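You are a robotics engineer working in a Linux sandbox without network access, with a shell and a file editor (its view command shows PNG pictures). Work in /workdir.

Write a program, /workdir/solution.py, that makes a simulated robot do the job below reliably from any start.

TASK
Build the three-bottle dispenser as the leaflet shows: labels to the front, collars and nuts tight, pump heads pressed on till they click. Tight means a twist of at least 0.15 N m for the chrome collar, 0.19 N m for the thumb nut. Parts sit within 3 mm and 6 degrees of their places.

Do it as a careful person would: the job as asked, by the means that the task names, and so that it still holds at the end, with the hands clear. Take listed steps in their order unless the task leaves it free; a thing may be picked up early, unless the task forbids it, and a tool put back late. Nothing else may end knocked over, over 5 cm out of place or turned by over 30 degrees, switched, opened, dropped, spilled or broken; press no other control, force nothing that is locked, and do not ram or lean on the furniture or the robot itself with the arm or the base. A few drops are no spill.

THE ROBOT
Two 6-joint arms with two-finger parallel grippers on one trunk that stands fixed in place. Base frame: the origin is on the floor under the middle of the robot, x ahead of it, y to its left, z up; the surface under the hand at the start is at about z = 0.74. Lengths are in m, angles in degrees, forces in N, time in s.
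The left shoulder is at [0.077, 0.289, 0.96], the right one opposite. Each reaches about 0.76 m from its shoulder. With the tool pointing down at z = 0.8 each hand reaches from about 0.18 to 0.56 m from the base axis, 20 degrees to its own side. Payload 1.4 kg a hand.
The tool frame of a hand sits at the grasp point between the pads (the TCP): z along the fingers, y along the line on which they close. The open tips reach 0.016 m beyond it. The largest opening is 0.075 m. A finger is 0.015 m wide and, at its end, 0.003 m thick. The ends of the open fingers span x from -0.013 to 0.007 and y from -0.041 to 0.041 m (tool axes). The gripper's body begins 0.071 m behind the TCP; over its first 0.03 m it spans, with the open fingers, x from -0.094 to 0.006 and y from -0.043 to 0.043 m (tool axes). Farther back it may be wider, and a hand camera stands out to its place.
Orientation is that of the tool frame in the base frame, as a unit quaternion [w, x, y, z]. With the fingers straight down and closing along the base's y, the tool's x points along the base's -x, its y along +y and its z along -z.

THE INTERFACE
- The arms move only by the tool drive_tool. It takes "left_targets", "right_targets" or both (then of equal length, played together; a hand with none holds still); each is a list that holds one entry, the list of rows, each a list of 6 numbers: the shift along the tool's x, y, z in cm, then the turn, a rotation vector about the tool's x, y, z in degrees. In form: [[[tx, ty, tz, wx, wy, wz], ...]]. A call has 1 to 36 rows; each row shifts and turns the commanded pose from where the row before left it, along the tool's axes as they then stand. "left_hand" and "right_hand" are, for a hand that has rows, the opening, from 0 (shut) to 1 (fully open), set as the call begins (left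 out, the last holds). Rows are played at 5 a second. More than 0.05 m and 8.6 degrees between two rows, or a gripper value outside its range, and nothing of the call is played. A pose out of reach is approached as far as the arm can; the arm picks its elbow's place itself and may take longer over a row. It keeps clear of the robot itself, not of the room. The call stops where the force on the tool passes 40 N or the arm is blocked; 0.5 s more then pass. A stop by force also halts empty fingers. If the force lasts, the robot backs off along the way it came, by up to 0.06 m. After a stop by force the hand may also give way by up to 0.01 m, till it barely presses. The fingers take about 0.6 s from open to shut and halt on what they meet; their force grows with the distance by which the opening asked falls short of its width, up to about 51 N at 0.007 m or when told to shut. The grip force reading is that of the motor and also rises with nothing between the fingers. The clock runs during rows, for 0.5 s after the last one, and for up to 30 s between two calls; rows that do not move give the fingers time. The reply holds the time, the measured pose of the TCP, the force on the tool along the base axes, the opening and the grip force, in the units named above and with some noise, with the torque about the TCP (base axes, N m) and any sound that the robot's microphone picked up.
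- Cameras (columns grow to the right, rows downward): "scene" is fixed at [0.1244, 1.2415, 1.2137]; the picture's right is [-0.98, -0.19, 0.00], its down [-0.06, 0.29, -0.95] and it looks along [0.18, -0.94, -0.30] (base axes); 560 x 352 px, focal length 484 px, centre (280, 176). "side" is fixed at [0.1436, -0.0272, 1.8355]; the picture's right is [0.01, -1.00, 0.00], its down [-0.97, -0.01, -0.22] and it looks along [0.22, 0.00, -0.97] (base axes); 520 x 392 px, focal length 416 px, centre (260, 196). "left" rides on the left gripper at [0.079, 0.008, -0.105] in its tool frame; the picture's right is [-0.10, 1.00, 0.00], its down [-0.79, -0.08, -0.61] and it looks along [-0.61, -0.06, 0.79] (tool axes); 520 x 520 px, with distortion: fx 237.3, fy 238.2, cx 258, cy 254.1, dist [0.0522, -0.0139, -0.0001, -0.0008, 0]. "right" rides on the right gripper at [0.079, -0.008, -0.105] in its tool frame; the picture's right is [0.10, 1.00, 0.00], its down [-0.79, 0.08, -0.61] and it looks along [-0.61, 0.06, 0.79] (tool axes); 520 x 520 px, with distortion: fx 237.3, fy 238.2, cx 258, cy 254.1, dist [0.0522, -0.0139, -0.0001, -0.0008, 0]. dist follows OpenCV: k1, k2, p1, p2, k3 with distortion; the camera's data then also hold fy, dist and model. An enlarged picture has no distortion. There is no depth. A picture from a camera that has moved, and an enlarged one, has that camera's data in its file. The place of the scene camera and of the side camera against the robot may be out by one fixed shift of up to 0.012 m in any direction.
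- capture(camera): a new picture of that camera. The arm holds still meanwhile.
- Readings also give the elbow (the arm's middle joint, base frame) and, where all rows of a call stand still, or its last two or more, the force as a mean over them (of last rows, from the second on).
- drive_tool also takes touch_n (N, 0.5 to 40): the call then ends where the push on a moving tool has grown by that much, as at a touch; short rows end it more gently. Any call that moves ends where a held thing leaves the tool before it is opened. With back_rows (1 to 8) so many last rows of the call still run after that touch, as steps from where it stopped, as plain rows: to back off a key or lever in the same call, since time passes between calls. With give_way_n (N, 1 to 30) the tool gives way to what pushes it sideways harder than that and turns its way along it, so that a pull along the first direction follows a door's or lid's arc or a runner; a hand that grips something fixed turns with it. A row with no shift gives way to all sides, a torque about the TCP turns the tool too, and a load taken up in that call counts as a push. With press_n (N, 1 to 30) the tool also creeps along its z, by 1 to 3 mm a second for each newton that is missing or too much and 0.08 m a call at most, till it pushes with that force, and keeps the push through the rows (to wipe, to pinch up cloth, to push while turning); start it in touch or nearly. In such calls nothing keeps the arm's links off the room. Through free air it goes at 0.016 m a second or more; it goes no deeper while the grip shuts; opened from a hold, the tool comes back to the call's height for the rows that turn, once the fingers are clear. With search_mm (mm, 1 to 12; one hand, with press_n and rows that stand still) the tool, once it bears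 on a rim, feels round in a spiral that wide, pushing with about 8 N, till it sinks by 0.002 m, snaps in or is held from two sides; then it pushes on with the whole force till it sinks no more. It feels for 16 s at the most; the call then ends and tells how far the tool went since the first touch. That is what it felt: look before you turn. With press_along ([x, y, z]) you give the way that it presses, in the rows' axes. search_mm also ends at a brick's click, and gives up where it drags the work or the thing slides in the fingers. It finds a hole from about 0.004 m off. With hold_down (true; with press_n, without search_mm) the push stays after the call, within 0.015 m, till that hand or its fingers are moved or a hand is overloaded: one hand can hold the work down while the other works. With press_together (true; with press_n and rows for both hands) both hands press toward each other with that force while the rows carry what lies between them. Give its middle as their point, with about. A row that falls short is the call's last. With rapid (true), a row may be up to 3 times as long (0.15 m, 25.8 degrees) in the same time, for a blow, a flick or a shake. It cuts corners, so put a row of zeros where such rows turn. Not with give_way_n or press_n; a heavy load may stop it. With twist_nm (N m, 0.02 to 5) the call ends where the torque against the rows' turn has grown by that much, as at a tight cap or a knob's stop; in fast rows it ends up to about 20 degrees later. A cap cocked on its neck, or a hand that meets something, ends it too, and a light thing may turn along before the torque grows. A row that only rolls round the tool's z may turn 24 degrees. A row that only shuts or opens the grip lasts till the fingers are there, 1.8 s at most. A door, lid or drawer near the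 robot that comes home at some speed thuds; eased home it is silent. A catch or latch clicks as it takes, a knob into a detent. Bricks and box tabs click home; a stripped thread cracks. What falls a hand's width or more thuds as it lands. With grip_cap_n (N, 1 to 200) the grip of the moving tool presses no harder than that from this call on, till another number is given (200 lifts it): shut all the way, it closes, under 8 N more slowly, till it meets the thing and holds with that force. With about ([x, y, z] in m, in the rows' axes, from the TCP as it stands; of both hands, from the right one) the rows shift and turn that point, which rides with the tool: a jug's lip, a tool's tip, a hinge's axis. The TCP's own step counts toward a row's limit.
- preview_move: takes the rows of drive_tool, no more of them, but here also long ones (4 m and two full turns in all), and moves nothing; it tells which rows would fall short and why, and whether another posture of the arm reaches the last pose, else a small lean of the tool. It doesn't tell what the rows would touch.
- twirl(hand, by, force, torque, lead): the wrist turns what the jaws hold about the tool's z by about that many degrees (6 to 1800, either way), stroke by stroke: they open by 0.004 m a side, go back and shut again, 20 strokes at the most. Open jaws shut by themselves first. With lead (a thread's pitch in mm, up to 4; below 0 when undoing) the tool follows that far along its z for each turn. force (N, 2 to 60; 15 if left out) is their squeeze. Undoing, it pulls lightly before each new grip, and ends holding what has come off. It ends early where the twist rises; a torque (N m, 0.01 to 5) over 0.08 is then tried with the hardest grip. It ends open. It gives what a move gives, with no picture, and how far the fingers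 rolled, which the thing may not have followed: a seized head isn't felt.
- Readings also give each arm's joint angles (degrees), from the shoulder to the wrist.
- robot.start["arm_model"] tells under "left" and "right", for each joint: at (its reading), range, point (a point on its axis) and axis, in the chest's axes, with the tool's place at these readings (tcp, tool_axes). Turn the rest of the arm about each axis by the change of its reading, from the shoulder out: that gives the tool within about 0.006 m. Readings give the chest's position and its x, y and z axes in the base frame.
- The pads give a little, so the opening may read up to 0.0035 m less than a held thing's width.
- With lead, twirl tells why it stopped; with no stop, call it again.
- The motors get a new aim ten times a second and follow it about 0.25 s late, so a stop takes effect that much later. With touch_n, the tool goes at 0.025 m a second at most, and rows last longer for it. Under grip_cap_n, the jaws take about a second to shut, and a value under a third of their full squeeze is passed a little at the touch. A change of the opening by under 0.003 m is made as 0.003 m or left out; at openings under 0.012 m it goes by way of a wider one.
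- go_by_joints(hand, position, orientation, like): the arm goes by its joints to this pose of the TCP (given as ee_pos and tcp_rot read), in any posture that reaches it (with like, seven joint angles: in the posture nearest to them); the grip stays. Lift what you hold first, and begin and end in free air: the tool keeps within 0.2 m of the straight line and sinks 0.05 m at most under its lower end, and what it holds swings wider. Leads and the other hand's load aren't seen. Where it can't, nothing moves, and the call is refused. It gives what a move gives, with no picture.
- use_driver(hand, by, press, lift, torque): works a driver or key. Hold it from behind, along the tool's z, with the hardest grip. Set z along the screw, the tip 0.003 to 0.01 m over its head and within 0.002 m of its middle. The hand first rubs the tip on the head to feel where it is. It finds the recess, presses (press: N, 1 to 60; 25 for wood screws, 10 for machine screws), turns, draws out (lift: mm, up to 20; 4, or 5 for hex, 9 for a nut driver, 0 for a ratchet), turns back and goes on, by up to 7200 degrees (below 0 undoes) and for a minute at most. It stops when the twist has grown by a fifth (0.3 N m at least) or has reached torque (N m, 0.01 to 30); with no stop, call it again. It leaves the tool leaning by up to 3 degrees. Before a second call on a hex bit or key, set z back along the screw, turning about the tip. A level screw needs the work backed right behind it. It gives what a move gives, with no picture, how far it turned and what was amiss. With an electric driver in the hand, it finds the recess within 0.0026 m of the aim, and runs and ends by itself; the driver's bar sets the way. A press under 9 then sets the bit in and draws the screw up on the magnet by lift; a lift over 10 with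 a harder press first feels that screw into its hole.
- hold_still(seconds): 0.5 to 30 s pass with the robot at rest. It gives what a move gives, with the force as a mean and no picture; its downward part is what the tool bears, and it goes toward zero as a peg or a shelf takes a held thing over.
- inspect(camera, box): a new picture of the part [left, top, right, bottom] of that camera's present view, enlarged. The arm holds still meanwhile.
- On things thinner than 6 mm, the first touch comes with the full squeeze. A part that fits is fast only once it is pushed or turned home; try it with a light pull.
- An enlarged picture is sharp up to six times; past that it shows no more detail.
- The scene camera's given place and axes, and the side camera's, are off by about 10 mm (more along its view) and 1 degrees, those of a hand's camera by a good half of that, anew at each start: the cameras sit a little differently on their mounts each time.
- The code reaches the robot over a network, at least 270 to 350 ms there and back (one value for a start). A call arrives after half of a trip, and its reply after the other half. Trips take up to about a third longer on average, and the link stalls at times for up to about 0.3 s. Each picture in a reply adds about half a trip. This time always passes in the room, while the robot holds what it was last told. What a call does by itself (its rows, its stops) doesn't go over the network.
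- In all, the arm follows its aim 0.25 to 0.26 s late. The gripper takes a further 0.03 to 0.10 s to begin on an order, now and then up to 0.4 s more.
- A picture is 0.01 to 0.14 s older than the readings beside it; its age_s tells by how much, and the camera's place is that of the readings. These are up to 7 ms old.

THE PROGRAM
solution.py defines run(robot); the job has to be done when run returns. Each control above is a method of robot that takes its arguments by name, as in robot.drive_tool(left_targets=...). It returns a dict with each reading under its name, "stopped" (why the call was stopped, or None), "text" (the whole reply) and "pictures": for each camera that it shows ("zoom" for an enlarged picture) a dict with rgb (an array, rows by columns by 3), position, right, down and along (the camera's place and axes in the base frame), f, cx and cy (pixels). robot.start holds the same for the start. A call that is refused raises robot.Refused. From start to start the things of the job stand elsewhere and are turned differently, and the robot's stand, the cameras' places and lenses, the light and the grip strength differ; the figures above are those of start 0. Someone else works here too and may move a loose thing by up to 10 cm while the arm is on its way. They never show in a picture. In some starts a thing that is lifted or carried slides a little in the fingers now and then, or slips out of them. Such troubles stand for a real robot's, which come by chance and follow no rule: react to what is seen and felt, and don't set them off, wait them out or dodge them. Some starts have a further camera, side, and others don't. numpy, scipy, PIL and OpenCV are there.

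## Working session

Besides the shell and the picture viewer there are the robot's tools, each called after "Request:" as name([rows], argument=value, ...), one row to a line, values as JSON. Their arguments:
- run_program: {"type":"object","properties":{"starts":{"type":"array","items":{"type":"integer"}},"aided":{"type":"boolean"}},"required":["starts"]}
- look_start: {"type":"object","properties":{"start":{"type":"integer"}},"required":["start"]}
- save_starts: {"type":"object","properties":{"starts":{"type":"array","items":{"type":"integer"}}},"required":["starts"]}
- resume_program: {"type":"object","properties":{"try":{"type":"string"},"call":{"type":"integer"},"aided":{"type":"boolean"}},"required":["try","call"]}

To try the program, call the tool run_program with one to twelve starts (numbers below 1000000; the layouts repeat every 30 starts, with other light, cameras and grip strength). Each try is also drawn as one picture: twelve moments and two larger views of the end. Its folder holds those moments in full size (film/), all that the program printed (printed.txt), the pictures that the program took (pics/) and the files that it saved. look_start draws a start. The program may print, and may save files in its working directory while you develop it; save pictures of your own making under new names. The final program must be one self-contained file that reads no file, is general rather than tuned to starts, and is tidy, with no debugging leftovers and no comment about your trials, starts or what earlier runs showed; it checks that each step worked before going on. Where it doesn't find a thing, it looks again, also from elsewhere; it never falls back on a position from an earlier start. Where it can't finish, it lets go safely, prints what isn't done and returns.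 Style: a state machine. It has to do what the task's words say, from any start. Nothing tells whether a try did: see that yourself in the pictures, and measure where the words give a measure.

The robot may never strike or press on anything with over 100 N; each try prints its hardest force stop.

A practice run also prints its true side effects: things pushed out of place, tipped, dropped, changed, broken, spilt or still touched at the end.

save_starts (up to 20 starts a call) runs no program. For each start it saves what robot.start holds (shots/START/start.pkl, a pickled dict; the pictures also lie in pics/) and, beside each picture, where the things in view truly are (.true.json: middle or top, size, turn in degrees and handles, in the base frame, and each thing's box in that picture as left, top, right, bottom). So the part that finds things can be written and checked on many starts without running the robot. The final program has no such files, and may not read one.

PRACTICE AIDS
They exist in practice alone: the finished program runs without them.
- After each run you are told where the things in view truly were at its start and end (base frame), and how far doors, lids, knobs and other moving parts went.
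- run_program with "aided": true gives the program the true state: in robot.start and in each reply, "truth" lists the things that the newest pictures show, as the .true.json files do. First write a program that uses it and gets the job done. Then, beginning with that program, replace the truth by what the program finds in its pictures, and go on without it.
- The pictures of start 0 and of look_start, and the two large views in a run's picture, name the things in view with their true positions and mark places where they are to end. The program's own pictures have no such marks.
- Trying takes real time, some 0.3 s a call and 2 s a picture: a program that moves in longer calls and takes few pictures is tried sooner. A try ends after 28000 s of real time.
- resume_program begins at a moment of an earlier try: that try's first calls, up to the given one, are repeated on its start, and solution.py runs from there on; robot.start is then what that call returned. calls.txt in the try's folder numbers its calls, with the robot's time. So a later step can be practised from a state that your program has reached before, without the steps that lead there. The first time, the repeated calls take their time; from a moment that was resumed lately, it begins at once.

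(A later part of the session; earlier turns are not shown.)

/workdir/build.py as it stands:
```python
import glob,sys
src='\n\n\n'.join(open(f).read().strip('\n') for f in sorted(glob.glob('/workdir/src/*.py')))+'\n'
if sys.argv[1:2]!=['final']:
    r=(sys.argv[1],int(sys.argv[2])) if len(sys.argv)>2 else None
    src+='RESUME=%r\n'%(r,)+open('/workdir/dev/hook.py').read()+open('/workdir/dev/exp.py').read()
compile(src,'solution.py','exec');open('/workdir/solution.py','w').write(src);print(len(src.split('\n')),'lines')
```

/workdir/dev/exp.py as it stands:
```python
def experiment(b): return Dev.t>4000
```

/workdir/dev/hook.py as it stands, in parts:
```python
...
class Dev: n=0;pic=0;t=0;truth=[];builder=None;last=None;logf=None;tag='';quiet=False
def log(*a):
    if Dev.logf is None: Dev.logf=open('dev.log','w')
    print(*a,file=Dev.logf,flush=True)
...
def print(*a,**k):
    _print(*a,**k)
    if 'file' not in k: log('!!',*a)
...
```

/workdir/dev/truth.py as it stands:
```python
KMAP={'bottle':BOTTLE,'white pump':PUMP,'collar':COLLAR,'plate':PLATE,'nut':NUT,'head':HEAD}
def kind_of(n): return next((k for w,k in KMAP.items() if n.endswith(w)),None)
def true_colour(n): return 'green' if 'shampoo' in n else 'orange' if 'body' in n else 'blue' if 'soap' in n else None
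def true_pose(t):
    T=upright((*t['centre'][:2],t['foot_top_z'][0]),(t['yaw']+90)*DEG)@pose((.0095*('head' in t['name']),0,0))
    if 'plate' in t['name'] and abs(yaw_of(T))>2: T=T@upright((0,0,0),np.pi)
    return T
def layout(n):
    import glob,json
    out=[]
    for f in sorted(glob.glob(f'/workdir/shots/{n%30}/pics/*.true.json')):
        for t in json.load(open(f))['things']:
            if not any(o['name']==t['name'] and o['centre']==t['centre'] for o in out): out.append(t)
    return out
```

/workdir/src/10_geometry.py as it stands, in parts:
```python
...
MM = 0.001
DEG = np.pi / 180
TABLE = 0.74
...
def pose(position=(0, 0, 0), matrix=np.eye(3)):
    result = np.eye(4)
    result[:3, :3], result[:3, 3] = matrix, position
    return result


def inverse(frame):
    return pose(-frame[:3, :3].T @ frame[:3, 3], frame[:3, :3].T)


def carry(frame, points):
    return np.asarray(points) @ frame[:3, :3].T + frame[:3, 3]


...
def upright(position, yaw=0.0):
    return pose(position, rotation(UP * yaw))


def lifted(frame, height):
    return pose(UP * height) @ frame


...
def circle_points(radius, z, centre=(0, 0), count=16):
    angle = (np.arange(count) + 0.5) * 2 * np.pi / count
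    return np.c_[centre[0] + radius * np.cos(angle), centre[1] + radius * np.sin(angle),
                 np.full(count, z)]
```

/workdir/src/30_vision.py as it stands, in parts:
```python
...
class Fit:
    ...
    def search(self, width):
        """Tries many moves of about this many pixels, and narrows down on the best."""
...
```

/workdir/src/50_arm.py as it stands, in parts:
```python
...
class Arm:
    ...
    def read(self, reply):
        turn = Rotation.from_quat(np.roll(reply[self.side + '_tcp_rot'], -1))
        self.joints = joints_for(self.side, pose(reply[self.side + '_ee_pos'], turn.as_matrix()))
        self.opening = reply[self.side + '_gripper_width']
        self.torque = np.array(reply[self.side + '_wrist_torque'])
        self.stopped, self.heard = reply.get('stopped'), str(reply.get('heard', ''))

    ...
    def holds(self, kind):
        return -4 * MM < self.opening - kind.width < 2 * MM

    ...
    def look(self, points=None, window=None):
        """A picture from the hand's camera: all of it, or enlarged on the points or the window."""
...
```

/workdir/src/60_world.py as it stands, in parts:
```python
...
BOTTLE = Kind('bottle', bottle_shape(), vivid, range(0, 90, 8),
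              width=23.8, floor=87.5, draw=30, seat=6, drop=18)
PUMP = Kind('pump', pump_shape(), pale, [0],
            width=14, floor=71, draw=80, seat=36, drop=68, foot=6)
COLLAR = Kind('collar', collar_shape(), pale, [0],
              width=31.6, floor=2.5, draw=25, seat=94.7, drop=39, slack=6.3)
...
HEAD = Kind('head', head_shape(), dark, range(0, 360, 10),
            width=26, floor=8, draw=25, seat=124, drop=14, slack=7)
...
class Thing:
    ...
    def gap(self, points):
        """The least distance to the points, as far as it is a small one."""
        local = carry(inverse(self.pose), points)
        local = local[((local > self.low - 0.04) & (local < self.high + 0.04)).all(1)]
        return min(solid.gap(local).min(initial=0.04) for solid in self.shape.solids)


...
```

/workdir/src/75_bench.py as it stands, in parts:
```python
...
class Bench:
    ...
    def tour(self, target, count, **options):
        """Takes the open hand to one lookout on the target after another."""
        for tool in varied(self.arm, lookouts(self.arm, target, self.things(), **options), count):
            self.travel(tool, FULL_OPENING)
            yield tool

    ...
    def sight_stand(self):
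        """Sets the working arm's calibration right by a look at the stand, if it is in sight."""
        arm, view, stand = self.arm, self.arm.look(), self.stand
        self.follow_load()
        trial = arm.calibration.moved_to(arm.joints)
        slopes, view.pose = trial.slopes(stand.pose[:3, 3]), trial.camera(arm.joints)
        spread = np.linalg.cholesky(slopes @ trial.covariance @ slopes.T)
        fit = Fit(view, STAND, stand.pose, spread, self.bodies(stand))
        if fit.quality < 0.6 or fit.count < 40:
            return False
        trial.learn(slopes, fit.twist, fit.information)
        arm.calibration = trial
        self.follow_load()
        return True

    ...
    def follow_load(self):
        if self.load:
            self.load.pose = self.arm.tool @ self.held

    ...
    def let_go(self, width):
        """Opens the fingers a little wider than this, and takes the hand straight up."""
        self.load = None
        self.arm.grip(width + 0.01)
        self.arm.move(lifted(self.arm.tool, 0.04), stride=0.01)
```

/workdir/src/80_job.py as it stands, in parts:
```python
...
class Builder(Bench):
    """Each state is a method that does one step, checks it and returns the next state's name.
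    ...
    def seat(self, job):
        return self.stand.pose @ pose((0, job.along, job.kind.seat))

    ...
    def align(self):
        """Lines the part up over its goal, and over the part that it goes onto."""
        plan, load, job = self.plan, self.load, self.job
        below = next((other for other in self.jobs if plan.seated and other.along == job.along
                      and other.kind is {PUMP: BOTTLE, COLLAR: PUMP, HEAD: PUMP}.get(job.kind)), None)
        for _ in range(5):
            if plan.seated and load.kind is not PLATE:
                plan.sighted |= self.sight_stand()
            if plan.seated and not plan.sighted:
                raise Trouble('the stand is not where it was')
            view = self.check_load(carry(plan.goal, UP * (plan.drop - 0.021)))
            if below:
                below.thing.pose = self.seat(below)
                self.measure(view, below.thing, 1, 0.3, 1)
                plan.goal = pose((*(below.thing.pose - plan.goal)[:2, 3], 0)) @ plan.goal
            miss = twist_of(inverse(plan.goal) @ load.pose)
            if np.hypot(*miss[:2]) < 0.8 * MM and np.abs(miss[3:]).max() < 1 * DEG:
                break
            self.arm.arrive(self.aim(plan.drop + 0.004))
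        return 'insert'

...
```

Request:
run_program(starts=[5,6,7,8], aided=true)

```text
start 5: the program ran to its end; ended at 119 s after 53 calls; force stops 0; side effects: none; picture: runs/020_start5/film.png
truly, at the start (base frame, m): square shampoo bottle middle [0.266, 0.308, 0.789], turned -63.0 degrees; white pump middle [0.55, -0.202, 0.795], turned -90.0 degrees; square body wash bottle middle [0.375, 0.461, 0.789], turned -126.0 degrees; white pump middle [0.55, -0.25, 0.795], turned -90.0 degrees; square hand soap bottle middle [0.357, 0.249, 0.789], turned -155.0 degrees; white pump middle [0.55, -0.298, 0.795], turned -90.0 degrees; locking plate middle [0.53, 0.35, 0.754], turned -90.0 degrees; chrome collar middle [0.529, -0.091, 0.747], turned -58.0 degrees; pump head middle [0.381, -0.164, 0.75], turned 9.0 degrees; chrome collar middle [0.448, -0.168, 0.747], turned -3.0 degrees; pump head middle [0.398, -0.255, 0.75], turned 85.0 degrees; chrome collar middle [0.488, -0.269, 0.747], turned -63.0 degrees; pump head middle [0.385, -0.355, 0.75], turned -93.0 degrees; thumb nut middle [0.3, -0.121, 0.747], turned 15.0 degrees; thumb nut middle [0.333, -0.172, 0.747], turned -95.0 degrees; dispenser stand middle [0.42, 0.05, 0.795], turned -90.0 degrees
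truly, at the end (base frame, m): square shampoo bottle middle [0.266, 0.308, 0.789], turned -63.0 degrees; white pump middle [0.55, -0.202, 0.795], turned -90.0 degrees; square body wash bottle middle [0.375, 0.461, 0.789], turned -126.0 degrees; white pump middle [0.55, -0.25, 0.795], turned -90.0 degrees; square hand soap bottle middle [0.357, 0.249, 0.789], turned -155.0 degrees; white pump middle [0.55, -0.298, 0.795], turned -90.0 degrees; locking plate middle [0.53, 0.35, 0.754], turned -90.0 degrees; chrome collar middle [0.529, -0.091, 0.747], turned -58.0 degrees; pump head middle [0.381, -0.164, 0.75], turned 9.0 degrees; chrome collar middle [0.448, -0.168, 0.747], turned -3.0 degrees; pump head middle [0.398, -0.255, 0.75], turned 85.0 degrees; chrome collar middle [0.488, -0.269, 0.747], turned -63.0 degrees; pump head middle [0.385, -0.355, 0.75], turned -93.0 degrees; thumb nut middle [0.3, -0.121, 0.747], turned 15.0 degrees; thumb nut middle [0.333, -0.172, 0.747], turned -95.0 degrees
Not done: bottle at 62 mm, bottle at 0 mm, bottle at -62 mm, pump at 62 mm, pump at 0 mm, pump at -62 mm, collar at 62 mm, collar at 0 mm, collar at -62 mm, plate at 0 mm, nut at 116 mm, nut at -116 mm, head at 62 mm, head at 0 mm, head at -62 mm
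calls 53 time 119.1 real 111

start 6: the program ran to its end; ended at 115 s after 53 calls; force stops 0; side effects: none; picture: runs/020_start6/film.png
truly, at the start (base frame, m): square shampoo bottle middle [0.393, 0.313, 0.789], turned 104.0 degrees; white pump middle [0.5, -0.252, 0.795], turned -90.0 degrees; square body wash bottle middle [0.238, 0.406, 0.789], turned -81.0 degrees; white pump middle [0.5, -0.3, 0.795], turned -90.0 degrees; square hand soap bottle middle [0.214, 0.234, 0.789], turned -102.0 degrees; white pump middle [0.5, -0.348, 0.795], turned -90.0 degrees; locking plate middle [0.48, 0.3, 0.754], turned -90.0 degrees; chrome collar middle [0.28, -0.243, 0.747], turned -79.0 degrees; pump head middle [0.46, -0.175, 0.75], turned -145.0 degrees; chrome collar middle [0.316, -0.326, 0.747], turned 23.0 degrees; pump head middle [0.292, -0.16, 0.75], turned -43.0 degrees; chrome collar middle [0.414, -0.393, 0.747], turned -115.0 degrees; pump head middle [0.234, -0.352, 0.75], turned -45.0 degrees; thumb nut middle [0.222, -0.266, 0.747], turned -22.0 degrees; thumb nut middle [0.206, -0.209, 0.747], turned -100.0 degrees; dispenser stand middle [0.37, 0.0, 0.795], turned -90.0 degrees
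truly, at the end (base frame, m): square shampoo bottle middle [0.393, 0.313, 0.789], turned 104.0 degrees; white pump middle [0.5, -0.252, 0.795], turned -90.0 degrees; square body wash bottle middle [0.238, 0.406, 0.789], turned -81.0 degrees; white pump middle [0.5, -0.3, 0.795], turned -90.0 degrees; square hand soap bottle middle [0.214, 0.234, 0.789], turned -102.0 degrees; white pump middle [0.5, -0.348, 0.795], turned -90.0 degrees; locking plate middle [0.48, 0.3, 0.754], turned -90.0 degrees; chrome collar middle [0.28, -0.243, 0.747], turned -79.0 degrees; pump head middle [0.46, -0.175, 0.75], turned -145.0 degrees; chrome collar middle [0.316, -0.326, 0.747], turned 23.0 degrees; pump head middle [0.292, -0.16, 0.75], turned -43.0 degrees; chrome collar middle [0.414, -0.393, 0.747], turned -115.0 degrees; pump head middle [0.234, -0.352, 0.75], turned -45.0 degrees; thumb nut middle [0.222, -0.266, 0.747], turned -22.0 degrees; thumb nut middle [0.206, -0.209, 0.747], turned -100.0 degrees
Not done: bottle at 62 mm, bottle at 0 mm, bottle at -62 mm, pump at 62 mm, pump at 0 mm, pump at -62 mm, collar at 62 mm, collar at 0 mm, collar at -62 mm, plate at 0 mm, nut at 116 mm, nut at -116 mm, head at 62 mm, head at 0 mm, head at -62 mm
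calls 53 time 114.7 real 108

start 7: the program ran to its end; ended at 114 s after 53 calls; force stops 0; side effects: none; picture: runs/020_start7/film.png
truly, at the start (base frame, m): square shampoo bottle middle [0.324, 0.174, 0.789], turned -56.0 degrees; white pump middle [0.6, -0.252, 0.795], turned -90.0 degrees; square body wash bottle middle [0.32, 0.376, 0.789], turned 123.0 degrees; white pump middle [0.6, -0.3, 0.795], turned -90.0 degrees; square hand soap bottle middle [0.451, 0.255, 0.789], turned -101.0 degrees; white pump middle [0.6, -0.348, 0.795], turned -90.0 degrees; locking plate middle [0.581, 0.296, 0.754], turned -90.0 degrees; chrome collar middle [0.533, -0.222, 0.747], turned -90.0 degrees; pump head middle [0.333, -0.124, 0.75], turned -135.0 degrees; chrome collar middle [0.43, -0.211, 0.747], turned -100.0 degrees; pump head middle [0.36, -0.245, 0.75], turned -101.0 degrees; chrome collar middle [0.442, -0.382, 0.747], turned 28.0 degrees; pump head middle [0.426, -0.304, 0.75], turned -107.0 degrees; thumb nut middle [0.349, -0.191, 0.747], turned -116.0 degrees; thumb nut middle [0.307, -0.353, 0.747], turned -106.0 degrees; dispenser stand middle [0.47, 0.0, 0.795], turned -90.0 degrees
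truly, at the end (base frame, m): square shampoo bottle middle [0.324, 0.174, 0.789], turned -56.0 degrees; white pump middle [0.6, -0.252, 0.795], turned -90.0 degrees; square body wash bottle middle [0.32, 0.376, 0.789], turned 123.0 degrees; white pump middle [0.6, -0.3, 0.795], turned -90.0 degrees; square hand soap bottle middle [0.451, 0.255, 0.789], turned -101.0 degrees; white pump middle [0.6, -0.348, 0.795], turned -90.0 degrees; locking plate middle [0.581, 0.296, 0.754], turned -90.0 degrees; chrome collar middle [0.533, -0.222, 0.747], turned -90.0 degrees; pump head middle [0.333, -0.124, 0.75], turned -135.0 degrees; chrome collar middle [0.43, -0.211, 0.747], turned -100.0 degrees; pump head middle [0.36, -0.245, 0.75], turned -101.0 degrees; chrome collar middle [0.442, -0.382, 0.747], turned 28.0 degrees; pump head middle [0.426, -0.304, 0.75], turned -107.0 degrees; thumb nut middle [0.349, -0.191, 0.747], turned -116.0 degrees; thumb nut middle [0.307, -0.353, 0.747], turned -106.0 degrees
Not done: bottle at 62 mm, bottle at 0 mm, bottle at -62 mm, pump at 62 mm, pump at 0 mm, pump at -62 mm, collar at 62 mm, collar at 0 mm, collar at -62 mm, plate at 0 mm, nut at 116 mm, nut at -116 mm, head at 62 mm, head at 0 mm, head at -62 mm
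calls 53 time 113.7 real 103

start 8: the program ran to its end; ended at 116 s after 53 calls; force stops 0; side effects: none; picture: runs/020_start8/film.png
truly, at the start (base frame, m): square shampoo bottle middle [0.341, 0.284, 0.789], turned -66.0 degrees; white pump middle [0.6, -0.202, 0.795], turned -90.0 degrees; square body wash bottle middle [0.345, 0.494, 0.789], turned 120.0 degrees; white pump middle [0.6, -0.25, 0.795], turned -90.0 degrees; square hand soap bottle middle [0.387, 0.14, 0.789], turned 4.0 degrees; white pump middle [0.6, -0.298, 0.795], turned -90.0 degrees; locking plate middle [0.58, 0.35, 0.754], turned -90.0 degrees; chrome collar middle [0.623, -0.064, 0.747], turned -69.0 degrees; pump head middle [0.419, -0.165, 0.75], turned -96.0 degrees; chrome collar middle [0.509, -0.217, 0.747], turned -83.0 degrees; pump head middle [0.436, -0.23, 0.75], turned -82.0 degrees; chrome collar middle [0.488, -0.304, 0.747], turned 132.0 degrees; pump head middle [0.419, -0.302, 0.75], turned -80.0 degrees; thumb nut middle [0.315, -0.144, 0.747], turned -115.0 degrees; thumb nut middle [0.354, -0.27, 0.747], turned -81.0 degrees; dispenser stand middle [0.47, 0.05, 0.795], turned -90.0 degrees
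truly, at the end (base frame, m): square shampoo bottle middle [0.341, 0.284, 0.789], turned -66.0 degrees; white pump middle [0.6, -0.202, 0.795], turned -90.0 degrees; square body wash bottle middle [0.345, 0.494, 0.789], turned 120.0 degrees; white pump middle [0.6, -0.25, 0.795], turned -90.0 degrees; square hand soap bottle middle [0.387, 0.14, 0.789], turned 4.0 degrees; white pump middle [0.6, -0.298, 0.795], turned -90.0 degrees; locking plate middle [0.58, 0.35, 0.754], turned -90.0 degrees; chrome collar middle [0.623, -0.064, 0.747], turned -69.0 degrees; pump head middle [0.419, -0.165, 0.75], turned -96.0 degrees; chrome collar middle [0.509, -0.217, 0.747], turned -83.0 degrees; pump head middle [0.436, -0.23, 0.75], turned -82.0 degrees; chrome collar middle [0.488, -0.304, 0.747], turned 132.0 degrees; pump head middle [0.419, -0.302, 0.75], turned -80.0 degrees; thumb nut middle [0.315, -0.144, 0.747], turned -115.0 degrees; thumb nut middle [0.354, -0.27, 0.747], turned -81.0 degrees
Not done: bottle at 62 mm, bottle at 0 mm, bottle at -62 mm, pump at 62 mm, pump at 0 mm, pump at -62 mm, collar at 62 mm, collar at 0 mm, collar at -62 mm, plate at 0 mm, nut at 116 mm, nut at -116 mm, head at 62 mm, head at 0 mm, head at -62 mm
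calls 53 time 116.1 real 108
```

```bash
cd /workdir && grep -v "^ #" runs/020_start5/dev.log | cut -c1-220 | tail -22; grep -c "^ #" runs/020_start5/dev.log
```

```text
  v23 STAND q0.80 n308 sh0.99 d [ 0.1 -0.5  0.  -0.  -0.1 -0.3] at [ 0.1 -0.5  0. ] tilt0.1 yaw-1.6 
  tips True [ -3.3 -18.  138.1]
== find_stand @24 47s real40
  v27 STAND q0.77 n361 sh1.00 d [ 0.8  3.3 -0.8 -0.9  3.1  1. ] at [-3.7  5.9 -0.8] tilt3.2 yaw-3.0 
== calibrate @27 61s real51
  v29 STAND q0.77 n245 sh0.71 d [-5.7  1.4  2.3  0.7 -0.1 -0.2] at [-5.8  1.3  2.3] tilt0.7 yaw-1.5 
  v32 STAND q0.80 n303 sh1.00 d [-6.2  2.8  1.2  0.4  1.   0.4] at [-6.3  2.6  1.2] tilt1.1 yaw-1.0 
  v35 STAND q0.95 n279 sh0.62 d [-0.9 -1.1  0.1 -0.3 -0.   0.1] at [-0.9 -1.1  0.1] tilt0.3 yaw-1.3 
  v38 STAND q0.86 n241 sh0.84 d [0.7 1.3 1.3 0.2 0.  0.1] at [0.7 1.3 1.3] tilt0.2 yaw-1.2 
  v41 STAND q0.79 n369 sh1.00 d [ 2.8 -0.6 -2.3 -0.   0.1 -0.1] at [ 2.8 -0.6 -2.3] tilt0.1 yaw-1.5 
  v44 STAND q0.77 n342 sh1.00 d [-1.8  0.   0.5 -0.2  0.2  0. ] at [-1.8 -0.   0.5] tilt0.3 yaw-1.4 
  v47 STAND q0.90 n345 sh0.87 d [ 0.2 -0.1 -0.2  0.   0.1 -0. ] at [ 0.2 -0.1 -0.2] tilt0.1 yaw-1.4 
  tips True [ -0.4 -11.4 142.3]
== survey @48 100s real87
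  v50 found [('collar', '', 65, [441.0, -188.0]), ('nut', '', 70, [329.0, -189.0]), ('head', '', 89, [384.0, -271.0]), ('head', '', 102, [388.0, -373.0])]
  v52 found [('pump', '', 46, [546.0, -317.0]), ('pump', '', 51, [547.0, -221.0]), ('pump', '', 43, [547.0, -269.0]), ('collar', '', 61, [483.0, -289.0])]
== search @53 119s real106
== choose @53 119s real111
== give_up @53 119s real111 bottle 62
== finish @53 119s real111 bottle 62
!! Not done: bottle at 62 mm, bottle at 0 mm, bottle at -62 mm, pump at 62 mm, pump at 0 mm, pump at -62 mm, collar at 62 mm, collar at 0 mm, collar at -62 mm, plate at 0 mm, nut at 116 mm, nut at -116 mm, head at 62 mm,
!! calls 53 time 119.1 real 111
21
```

```bash
cd /workdir && python3 - <<'E'
p='/workdir/src/60_world.py';s=open(p).read()
s=s.replace('''        """The least distance to the points, as far as it is a small one."""
        local = carry(inverse(self.pose), points)
        local = local[((local > self.low - 0.04) & (local < self.high + 0.04)).all(1)]
        return min(solid.gap(local).min(initial=0.04) for solid in self.shape.solids)
''','''        """The least distance to the points; infinite if they are all far off."""
        local = carry(inverse(self.pose), points)
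        local = local[((local > self.low - 0.04) & (local < self.high + 0.04)).all(1)]
        return min(solid.gap(local).min(initial=np.inf) for solid in self.shape.solids)
''');open(p,'w').write(s)
E
python3 build.py
```

```text
1859 lines
```

Request:
run_program(starts=[5], aided=true)

```text
start 5: the program ran to its end; ended at 2091 s after 749 calls; force stops 0; side effects: none; picture: runs/021_start5/film.png
truly, at the start (base frame, m): square shampoo bottle middle [0.266, 0.308, 0.789], turned -63.0 degrees; white pump middle [0.55, -0.202, 0.795], turned -90.0 degrees; square body wash bottle middle [0.375, 0.461, 0.789], turned -126.0 degrees; white pump middle [0.55, -0.25, 0.795], turned -90.0 degrees; square hand soap bottle middle [0.357, 0.249, 0.789], turned -155.0 degrees; white pump middle [0.55, -0.298, 0.795], turned -90.0 degrees; locking plate middle [0.53, 0.35, 0.754], turned -90.0 degrees; chrome collar middle [0.529, -0.091, 0.747], turned -58.0 degrees; pump head middle [0.381, -0.164, 0.75], turned 9.0 degrees; chrome collar middle [0.448, -0.168, 0.747], turned -3.0 degrees; pump head middle [0.398, -0.255, 0.75], turned 85.0 degrees; chrome collar middle [0.488, -0.269, 0.747], turned -63.0 degrees; pump head middle [0.385, -0.355, 0.75], turned -93.0 degrees; thumb nut middle [0.3, -0.121, 0.747], turned 15.0 degrees; thumb nut middle [0.333, -0.172, 0.747], turned -95.0 degrees; dispenser stand middle [0.42, 0.05, 0.795], turned -90.0 degrees
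truly, at the end (base frame, m): square shampoo bottle middle [0.421, 0.113, 0.795], turned -90.0 degrees; white pump middle [0.421, 0.05, 0.825], turned -133.0 degrees; square body wash bottle middle [0.421, 0.05, 0.795], turned -90.0 degrees; white pump middle [0.421, -0.011, 0.825], turned -98.0 degrees; square hand soap bottle middle [0.421, -0.012, 0.795], turned -91.0 degrees; white pump middle [0.421, 0.113, 0.825], turned -69.0 degrees; locking plate middle [0.42, 0.049, 0.834], turned -90.0 degrees; chrome collar middle [0.421, 0.05, 0.842], turned -53.0 degrees; pump head middle [0.412, 0.05, 0.875], turned -91.0 degrees; chrome collar middle [0.421, 0.113, 0.842], turned -26.0 degrees; pump head middle [0.292, 0.014, 0.75], turned 30.0 degrees; chrome collar middle [0.421, -0.012, 0.842], turned -42.0 degrees; pump head middle [0.412, 0.113, 0.874], turned -90.0 degrees; thumb nut middle [0.42, 0.166, 0.843], turned 81.0 degrees; thumb nut middle [0.42, -0.066, 0.843], turned -50.0 degrees
lift: the nut is not in the fingers
bring: the right hand met something
approach: the head is not where it was
approach: the head is not where it was
approach: the head is not where it was
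approach: the head is not where it was
approach: the head is not where it was
Not done: head at -62 mm
calls 749 time 2090.5 real 3728
```

```bash
cd /workdir
L=runs/021_start5/dev.log; grep -n "^== approach\|^!!" $L | cut -c1-130; n=$(grep -n "lift: the nut" $L | cut -d: -f1); sed -n "$((n-8)),$((n+16))p" $L | cut -c1-210
```

```text
69:== approach @71 181s real158 bottle 62 left pitch/roll [8. 0.] az-45 seat cost0.3
100:== approach @91 235s real219 bottle 0 left pitch/roll [8. 0.] az0 seat cost0.3
136:== approach @116 295s real288 bottle -62 left pitch/roll [16.  0.] az-15 seat cost0.5
175:== approach @146 349s real365 pump 62 right pitch/roll [36.  0.] az45 seat cost3.3
219:== approach @176 414s real447 pump 0 right pitch/roll [30.  0.] az60 seat cost3.1
249:== approach @195 457s real507 pump -62 right pitch/roll [23.  0.] az45 seat cost3.2
294:== approach @226 518s real591 collar 62 left pitch/roll [30.  0.] az-45 seat cost3.6
373:== approach @282 690s real901 collar 0 right pitch/roll [23.  0.] az15 seat cost3.1
450:== approach @337 871s real1298 collar -62 right pitch/roll [36.  0.] az0 seat cost3.7
527:== approach @391 1026s real1631 plate 0 left pitch/roll [10.  0.] az-90 seat cost5.7
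561:== approach @416 1090s real1721 nut 116 left pitch/roll [8. 0.] az-60 seat cost2.0
662:== approach @491 1339s real2301 nut -116 right pitch/roll [16.  0.] az15 seat cost2.1
673:!! lift: the nut is not in the fingers
684:== approach @505 1376s real2331 nut -116 right pitch/roll [16.  0.] az15 seat cost2.2
790:== approach @585 1622s real2953 head 62 right pitch/roll [30.  0.] az30 seat cost1.5
840:== approach @620 1686s real3114 head 0 right pitch/roll [30.  0.] az0 seat cost1.6
886:== approach @653 1784s real3469 head -62 right pitch/roll [0. 0.] az150 STOPOVER cost2.2
899:!! bring: the right hand met something
910:== approach @668 1822s real3502 head -62 right pitch/roll [8. 0.] az150 STOPOVER cost2.3
943:== approach @692 1875s real3566 head -62 left pitch/roll [16.  0.] az-30 seat cost0.8
949:!! approach: the head is not where it was
961:== approach @704 1919s real3599 head -62 left pitch/roll [16.  0.] az-30 seat cost0.8
966:!! approach: the head is not where it was
978:== approach @715 1960s real3631 head -62 left pitch/roll [16.  0.] az-30 seat cost0.8
983:!! approach: the head is not where it was
995:== approach @726 2001s real3662 head -62 left pitch/roll [16.  0.] az-30 seat cost0.8
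1000:!! approach: the head is not where it was
1012:== approach @737 2042s real3692 head -62 left pitch/roll [16.  0.] az-30 seat cost0.8
1017:!! approach: the head is not where it was
1031:!! Not done: head at -62 mm
1033:!! calls 749 time 2090.5 real 3728
  v494 nut q0.94 n77 sh1.00 d [ 2.5  4.7 -0.6  0.   0.   0. ] at [ -85.9 -223.     0.2] tilt0.0 yaw0.0 vs truth [ -2.7 -12.6   0.2] yaw 0 (tilt 0)
== grip @494 1352s real2310 nut -116
 #495 1356s r n11 [ 3.3  3.9 26. ]  F [-0.  -0.6  1. ] T [0.0, 0.0, 0.03] w40.0 f0   
  v496 nut q0.95 n79 sh1.00 d [ 0.3  0.2 -0.2  0.   0.   0. ] at [ -85.5 -222.9   -0. ] tilt0.0 yaw0.0 vs truth [ -2.3 -12.5  -0. ] yaw 0 (tilt 0)
 #497 1359s r n11 [-2.2  0.4  0.1]  F [0.3 0.  0.5] T [-0.01, 0.05, 0.01] w40.0 f0   
 #498 1361s r n5 [0. 0. 0.] grip=200 open=0 F [-1.6 -0.8  2.2] T [0.01, -0.03, 0.01] w23.0 f59   
== lift @498 1361s real2317 nut -116
 #499 1363s r n6 [ -5.9   0.2 -24.1]  F [ 0.3 -0.3 -0.9] T [0.03, -0.01, -0.01] w0.0 f45 in row 6: the held thing left the tool  
!! lift: the nut is not in the fingers
== recover @499 1363s real2319 nut -116
 #500 1365s r n2 [0. 0. 0.] grip=200 open=0.477 F [-0.4 -0.5  0.1] T [0.01, 0.01, -0.02] w36.0 f0   
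 #501 1367s r n6 [ -9.5  -0.3 -38.8]  F [ 0.6 -0.1 -0.8] T [0.01, 0.0, -0.02] w36.0 f0   
== check_stand @501 1367s real2321 nut -116
 #502 1372s r n20 [-106.7   85.7 -159. ] open=1 F [1.4 1.  0.8] T [0.01, 0.06, 0.02] w75.0 f0   
  v503 STAND q0.69 n233 sh0.72 d [ 0.3 -0.7 -0.  -0.1 -0.  -0. ] at [ 0.3 -0.7 -0. ] tilt0.1 yaw-1.4 
== search @503 1372s real2325 nut -116
 #504 1376s r n12 [ 96.7 -55.2  65. ] open=1 F [-0.  -0.1  0.5] T [0.03, -0.02, 0.02] w75.0 f0   
  v505 found [('nut', '', 50, [333.0, -184.0]), ('head', '', 93, [376.0, -168.0]), ('head', '', 105, [384.0, -268.0])]
== choose @505 1376s real2329 nut -116
== approach @505 1376s real2331 nut -116 right pitch/roll [16.  0.] az15 seat cost2.2
 #506 1383s r n12 [ 19.6 -19.6 132.4] open=0.531 F [-0.1 -0.2  1. ] T [0.01, 0.02, 0.04] w40.0 f0   
  v507 nut q0.94 n76 sh1.00 d [ 0.5 -0.5  0.3  0.   0.   0. ] at [ -82.6 -222.9    0.1] tilt0.0 yaw0.0 vs truth [ -3.4 -12.6   0.1] yaw 0 (tilt 0)
== grip @507 1383s real2335 nut -116
 #508 1386s r n11 [ 6.8  0.6 24.4]  F [0.4 0.1 0.6] T [0.05, 0.04, 0.03] w40.0 f0   
  v509 nut q0.95 n79 sh1.00 d [ 0.4 -0.6 -0.2  0.   0.   0. ] at [ -82.2 -223.5   -0.1] tilt0.0 yaw0.0 vs truth [ -3.  -13.2  -0.1] yaw 0 (tilt 0)
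```

```bash
cd /workdir && L=runs/021_start5/dev.log; n=$(grep -n "bring: the right" $L | cut -d: -f1); sed -n "$((n-12)),$((n+34))p" $L | cut -c1-250
```

```text
 #654 1793s r n26 [ -70.4 -291.7  163.3] open=0.533 F [-0.4 -0.1  0.5] T [0.02, 0.02, 0.0] w40.4 f0   
  v655 head q0.90 n115 sh0.85 d [ 1.   0.9  1.6  0.   0.  -0.1] at [ -30.7 -305.3    1.3] tilt0.0 yaw173.3 vs truth [ -5.  -14.    1.3] yaw -2 (tilt 0)
== grip @655 1793s real3475 head -62
 #656 1797s r n12 [-5.1 10.3 25.3]  F [-0.2 -0.1  0.6] T [0.04, -0.01, 0.01] w40.4 f0   
  v657 head q0.94 n144 sh1.00 d [ 0.3 -0.4 -0.5  0.   0.   0. ] at [ -30.4 -305.7    0.7] tilt0.0 yaw173.3 vs truth [ -4.7 -14.5   0.7] yaw -2 (tilt 0)
 #658 1801s r n11 [-1.   0.5 -0.5]  F [ 0.  -0.1  0.9] T [0.02, 0.0, -0.01] w40.4 f0   
 #659 1803s r n5 [0. 0. 0.] grip=200 open=0 F [-1.  -0.3  2.8] T [0.03, -0.01, 0.03] w24.4 f59   
== lift @659 1803s real3483 head -62
 #660 1805s r n6 [  0.7  -0.9 -24.8]  F [-0.1 -0.2 -1. ] T [-0.01, 0.0, 0.01] w24.4 f59   
  v661 head q0.91 n85 sh0.61 d [ 0.4 -0.2 -0.2 -0.4  0.1  1.2] at [ -31.1 -305.5   21.6] tilt0.5 yaw174.4 vs truth [ -5.4 -14.1   1.6] yaw -2 (tilt 0)
== bring @661 1805s real3486 head -62
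 #662 1808s r n36 [-44.2 204.1 -24.3]  F [ 0.   0.9 -0.9] T [0.06, -0.05, 0.04] w0.0 f40 in row 5: the held thing left the tool  
!! bring: the right hand met something
== recover @662 1808s real3490 head -62
 #663 1810s r n2 [0. 0. 0.] grip=200 open=0.48 F [0.2 0.1 0.1] T [-0.06, 0.02, -0.03] w36.0 f0   
 #664 1812s r n6 [  1.2  -1.3 -39.7]  F [ 0.6  0.1 -0.7] T [-0.01, -0.01, -0.01] w36.0 f0   
== check_stand @664 1812s real3492 head -62
 #665 1817s r n21 [  2.3 209.8 -93.8] open=1 F [2.  0.8 1.1] T [-0.01, 0.03, 0.03] w75.0 f0   
  v666 STAND q0.69 n162 sh0.50 d [-0.   0.6  0.3  0.1  0.  -0. ] at [-0.   0.6  0.3] tilt0.1 yaw-1.4 
== search @666 1817s real3496 head -62
 #667 1822s r n16 [ 115.1 -179.6   73.8] open=1 F [-0.2  0.   0.5] T [-0.01, 0.02, -0.01] w75.0 f0   
  v668 found [('head', '', 40, [408.0, -208.0])]
== choose @668 1822s real3501 head -62
== approach @668 1822s real3502 head -62 right pitch/roll [8. 0.] az150 STOPOVER cost2.3
 #669 1830s r n20 [ -3.6  53.7 131.7] open=0.533 F [ 0.  -0.7  0.8] T [0.01, 0.04, 0.05] w40.0 f0   
  v670 head q0.68 n105 sh1.00 d [ 4.   3.5 -7.4  0.   0.   5.5] at [  -3.9 -241.2   -8.5] tilt0.0 yaw164.0 vs truth [-21.2  -9.1  -8.5] yaw -180 (tilt 180)
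== grip @670 1830s real3508 head -62
 #671 1834s r n12 [ 3.3  5.4 31.6]  F [-0.2 -0.5  2. ] T [0.04, 0.01, 0.05] w40.0 f0   
  v672 head q0.62 n91 sh1.00 d [ 0.1  0.2 -0.6  0.   0.  -0.4] at [  -3.7 -241.    -9.2] tilt0.0 yaw163.6 vs truth [-21.1  -8.9  -9.2] yaw 180 (tilt 180)
 #673 1836s r n5 [0. 0. 0.] grip=200 open=0 F [ 0.1 -0.4  4.5] T [-0.04, 0.05, 0.02] w24.4 f59   
== lift @673 1836s real3514 head -62
 #674 1839s r n6 [ -3.6  -0.8 -24.9]  F [ 0.3 -0.1 -1.1] T [0.02, 0.01, 0.01] w24.4 f59   
  v675 head q0.56 n53 sh0.65 d [ 0.8 -0.6 -0.  -0.2 -0.   1.3] at [  -2.3 -241.9   12.9] tilt0.5 yaw164.9 vs truth [-20.7  -9.9  -8.1] yaw -179 (tilt 180)
== bring @675 1839s real3517 head -62
 #676 1848s r n36 [ 43.7 157.  -36.5]  F [-0.4  0.9  0.7] T [-0.05, 0.0, -0.04] w24.4 f59   
 #677 1850s r n7 [ 0.2  1.5 12. ]  F [-0.4  0.1  1. ] T [-0.01, 0.03, -0.01] w24.4 f59   
== align @677 1850s real3532 head -62
  v678 head q0.47 n45 sh0.65 d [-0.1  0.9  0.1  0.3 -0.1  1.2] at [-123.4  -48.7   31.5] tilt0.1 yaw-60.3 
 #679 1853s r n8 [1.  1.2 2.7]  F [0.3 0.1 0.5] T [-0.02, 0.0, 0.03] w24.4 f59   
  v680 head q0.51 n48 sh0.65 d [-0.1  0.8  0.2  0.3 -0.2  1.3] at [-124.   -49.9   29.9] tilt0.7 yaw-60.3 
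 #681 1856s r n8 [-0.4  0.7  0.9]  F [-0.7 -0.8  0.4] T [-0.02, 0.03, 0.01] w24.4 f59   
  v682 head q0.47 n45 sh0.65 d [-0.1  0.8  0.1  0.2 -0.2  1.2] at [-124.   -48.2   27.8] tilt0.2 yaw-60.2 
 #683 1859s r n8 [ 1.1  1.  -1.2]  F [ 0.3 -0.5  0.7] T [0.02, 0.06, 0.01] w24.4 f58   
  v684 head q0.47 n45 sh0.65 d [-0.1  0.7  0.2  0.4 -0.2  1.3] at [-125.9  -49.2   30. ] tilt0.6 yaw-60.1 
 #685 1862s r n8 [ 0.6 -1.1  0.7]  F [-0.1 -0.   0.4] T [-0.03, 0.08, 0.03] w24.4 f59   
  v686 head q0.51 n48 sh0.65 d [-0.1  0.8  0.   0.2 -0.2  1.2] at [-124.4  -50.5   28.6] tilt0.3 yaw-60.2 
 #687 1866s r n8 [-1.1  0.5 -0.4]  F [ 0.  -0.2  0.5] T [-0.01, 0.01, 0.0] w24.4 f59   
```

```bash
cd /workdir && cat > dev/sum.py <<'E'
import sys,re
for run in sys.argv[1:]:
    L=open('/workdir/runs/%s/dev.log'%run).read().split('\n');out=[];cur=None;state=''
    for l in L:
        if l.startswith('=='):
            w=l.split();state=w[1]
            if state=='approach': cur=[' '.join(w[2:3]+w[5:7]+[w[7][0]])+' '+''.join(w[9:11]).split('.')[0][1:]+(' STOP' if 'STOPOVER' in l else '')];out.append(cur)
            elif state in('tighten',) and cur: cur.append('T')
            elif state=='screw' and cur: cur.append('.')
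            elif state=='verify' and cur: cur.append(' V')
            elif state in('align','insert','click') and cur: cur.append(' '+state[0])
        elif l.startswith('!!') and 'calls' not in l: cur=None;out.append(['   '+l[:140]])
        elif cur and l.startswith(' #'):
            if state=='align': cur.append('+')
            if state in('insert','click'): cur.append('S' if 'search=' in l else '*' if 'snap' in l else 'p')
            if state=='tighten': cur.append("'")
        elif cur and l.startswith('  v'):
            w=l.split()
            if w[2].startswith('q') and float(w[2][1:])<=.6: cur.append('(%s?%s)'%(w[1][:2],w[2][2:]))
            elif state=='verify' and w[1]!='STAND': cur.append(' '+re.search(r'd \[(.*?)\]',l).group(1).replace('  ',' ').strip().replace(' ',','))
    print('##',run);print('\n'.join(''.join(c) for c in out))
E
python3 dev/sum.py 021_start5 | head -22
```

```text
## 021_start5
@71 bottle 62 l 8 a ip V 0.3,0.1,-0.2,0.3,-0.,,0.4
@91 bottle 0 l 8 a+ ip V -0.5,-0.3,-0.2,-0.,-0.1,0.1
@116 bottle -62 l 16 a+++++ ip V 0.6,-0.9,-0.4,-0.,-0.,-0.1
@146 pump 62 r 36 a+++++ ip V 0.2,2.1,0.2,0.,0.1,0.
@176 pump 0 r 30 a+ ip V 0.9,-0.3,-0.,,0.2,-0.1,0.
@195 pump -62 r 23 a+++++ ipp V 1.5,0.1,-0.5,0.,,0.,,0.
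@226 collar 62 l 30 a++++ ip.......T'''' V -1.4,-0.9,0.8,0.1,-0.3,0.
@282 collar 0 r 23 a+ ippSp.........T''' V -0.4,-0.8,0.9,0.3,0.2,0.
@337 collar -62 r 36 a++++ ip.......T'''' V -0.9,0.1,0.9,0.3,-0.,,0.
@391 plate 0 l 10 a ipp V 6.3,0.1,2.8,-0.4,-0.1,-0.1 0.4,-0.9,1.5,-0.3,-0.3,-0.2
@416 nut 116 l 8 a+ ip...............T'''''''' V(ST?.58) -0.4,-0.6,1.,-0.,-0.,,0. 0.,,0.2,0.1,0.1,-0.2,0.
@491 nut -116 r 16
   !! lift: the nut is not in the fingers
@505 nut -116 r 16 a++++ ip...............T''''''' V 0.2,-0.7,0.3,0.1,0.1,0.
@585 head 62 r 30 a+(ST?.59)+(ST?.56)+(ST?.59)+(ST?.54)+ ip c*p V(ST?.59) 2.2,0.7,-0.5,-0.5,-0.3,0.1 1.7,1.3,0.9,-0.5,-0.5,0.3
@620 head 0 r 30 a++ ippSpSp c*p V 0.9,-0.5,0.9,0.5,0.4,-1.3
@653 head -62 r 0 STOP
   !! bring: the right hand met something
@668 head -62 r 8 STOP(he?.56) a(he?.47)+(he?.51)+(he?.47)+(he?.47)+(he?.51)+ ip(he?.60) V(he?.60)
@692 head -62 l 16(he?.52)
   !! approach: the head is not where it was
```

```bash
cd /workdir && python3 - <<'E'
p='/workdir/src/80_job.py';s=open(p).read()
s=s.replace("""            if np.hypot(*miss[:2]) < 0.8 * MM and np.abs(miss[3:]).max() < 1 * DEG:
                break
""","""            loose = 1 if plan.seated or load.kind.foot else 5
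            if np.hypot(*miss[:2]) < loose * 0.8 * MM and np.abs(miss[3:]).max() < loose * DEG:
                break
""");open(p,'w').write(s)
p='/workdir/src/75_bench.py';s=open(p).read()
s=s.replace("if fit.quality < 0.6 or fit.count < 40:","if fit.quality < (0.5 if self.built else 0.6) or fit.count < 40:");open(p,'w').write(s)
E
cat > dev/exp.py <<'E'
def experiment(b): return Dev.t>2200
Builder.unhand=lambda s:'release'
Builder.click=lambda s:'release'
def x_done(s,thing):
    if thing in s.loose: s.loose.remove(thing)
    s.built.append(thing);s.job.thing=thing;thing.pose=lifted(s.seat(s.job),thing.kind.slack);return 'choose'
_verify=Builder.verify
def x_verify(s):
    if s.plan.seated and s.plan.slack: s.sight_stand();return x_done(s,s.plan.thing)
    return _verify(s)
Builder.verify=x_verify
_recover=Builder.recover
def x_recover(s):
    if s.load and not s.arm.holds(s.load.kind):
        s.follow_load();thing=s.load;at=thing.pose[:3,3].copy();s.let_go(thing.kind.width);s.loose.remove(thing);seen={}
        log('!! SLIP at',(carry(inverse(s.stand.pose),at)/MM).round(),'from',(carry(inverse(s.stand.pose),s.plan.origin[:3,3])/MM).round())
        for _ in s.tour(np.r_[at[:2],TABLE],3,reach=.28,pitch=25):
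            Dev.tag='dropped';s.arm.look(np.r_[at[:2],TABLE]+circle_points(.13,.02))
            for t in Dev.truth:
                if kind_of(t['name']) is thing.kind and all(np.linalg.norm(np.array(t['centre'][:2])-o.pose[:2,3])>.025 for o in s.loose+s.built if o.kind is thing.kind): seen=t
        log('!! LANDED',seen and (seen['name'],seen['centre'],seen['foot_top_z'],'tilt',seen['tilt'],'moved %.0f'%(np.linalg.norm(np.array(seen['centre'][:2])-at[:2])/MM)))
        if seen and seen['tilt']<10 and seen['foot_top_z'][0]<TABLE+thing.kind.foot+.003: s.plan,s.lost=None,thing.pose;return 'check_stand'
        if seen: s.furniture.append(Thing(thing.shape,upright((*seen['centre'][:2],TABLE))))
        s.jobs=[j for j in s.jobs if j is not s.job and not(j.along==s.job.along and j.thing is None and j.kind in(PUMP,COLLAR,HEAD) and s.job.kind in(BOTTLE,PUMP))];s.plan=None
        return 'choose'
    return _recover(s)
Builder.recover=x_recover
E
sed -i "s/    _print(\*a,\*\*k)/    if 'file' in k or 'calls' in a: _print(*a,**k)/" dev/hook.py && python3 build.py
```

```text
1886 lines
```

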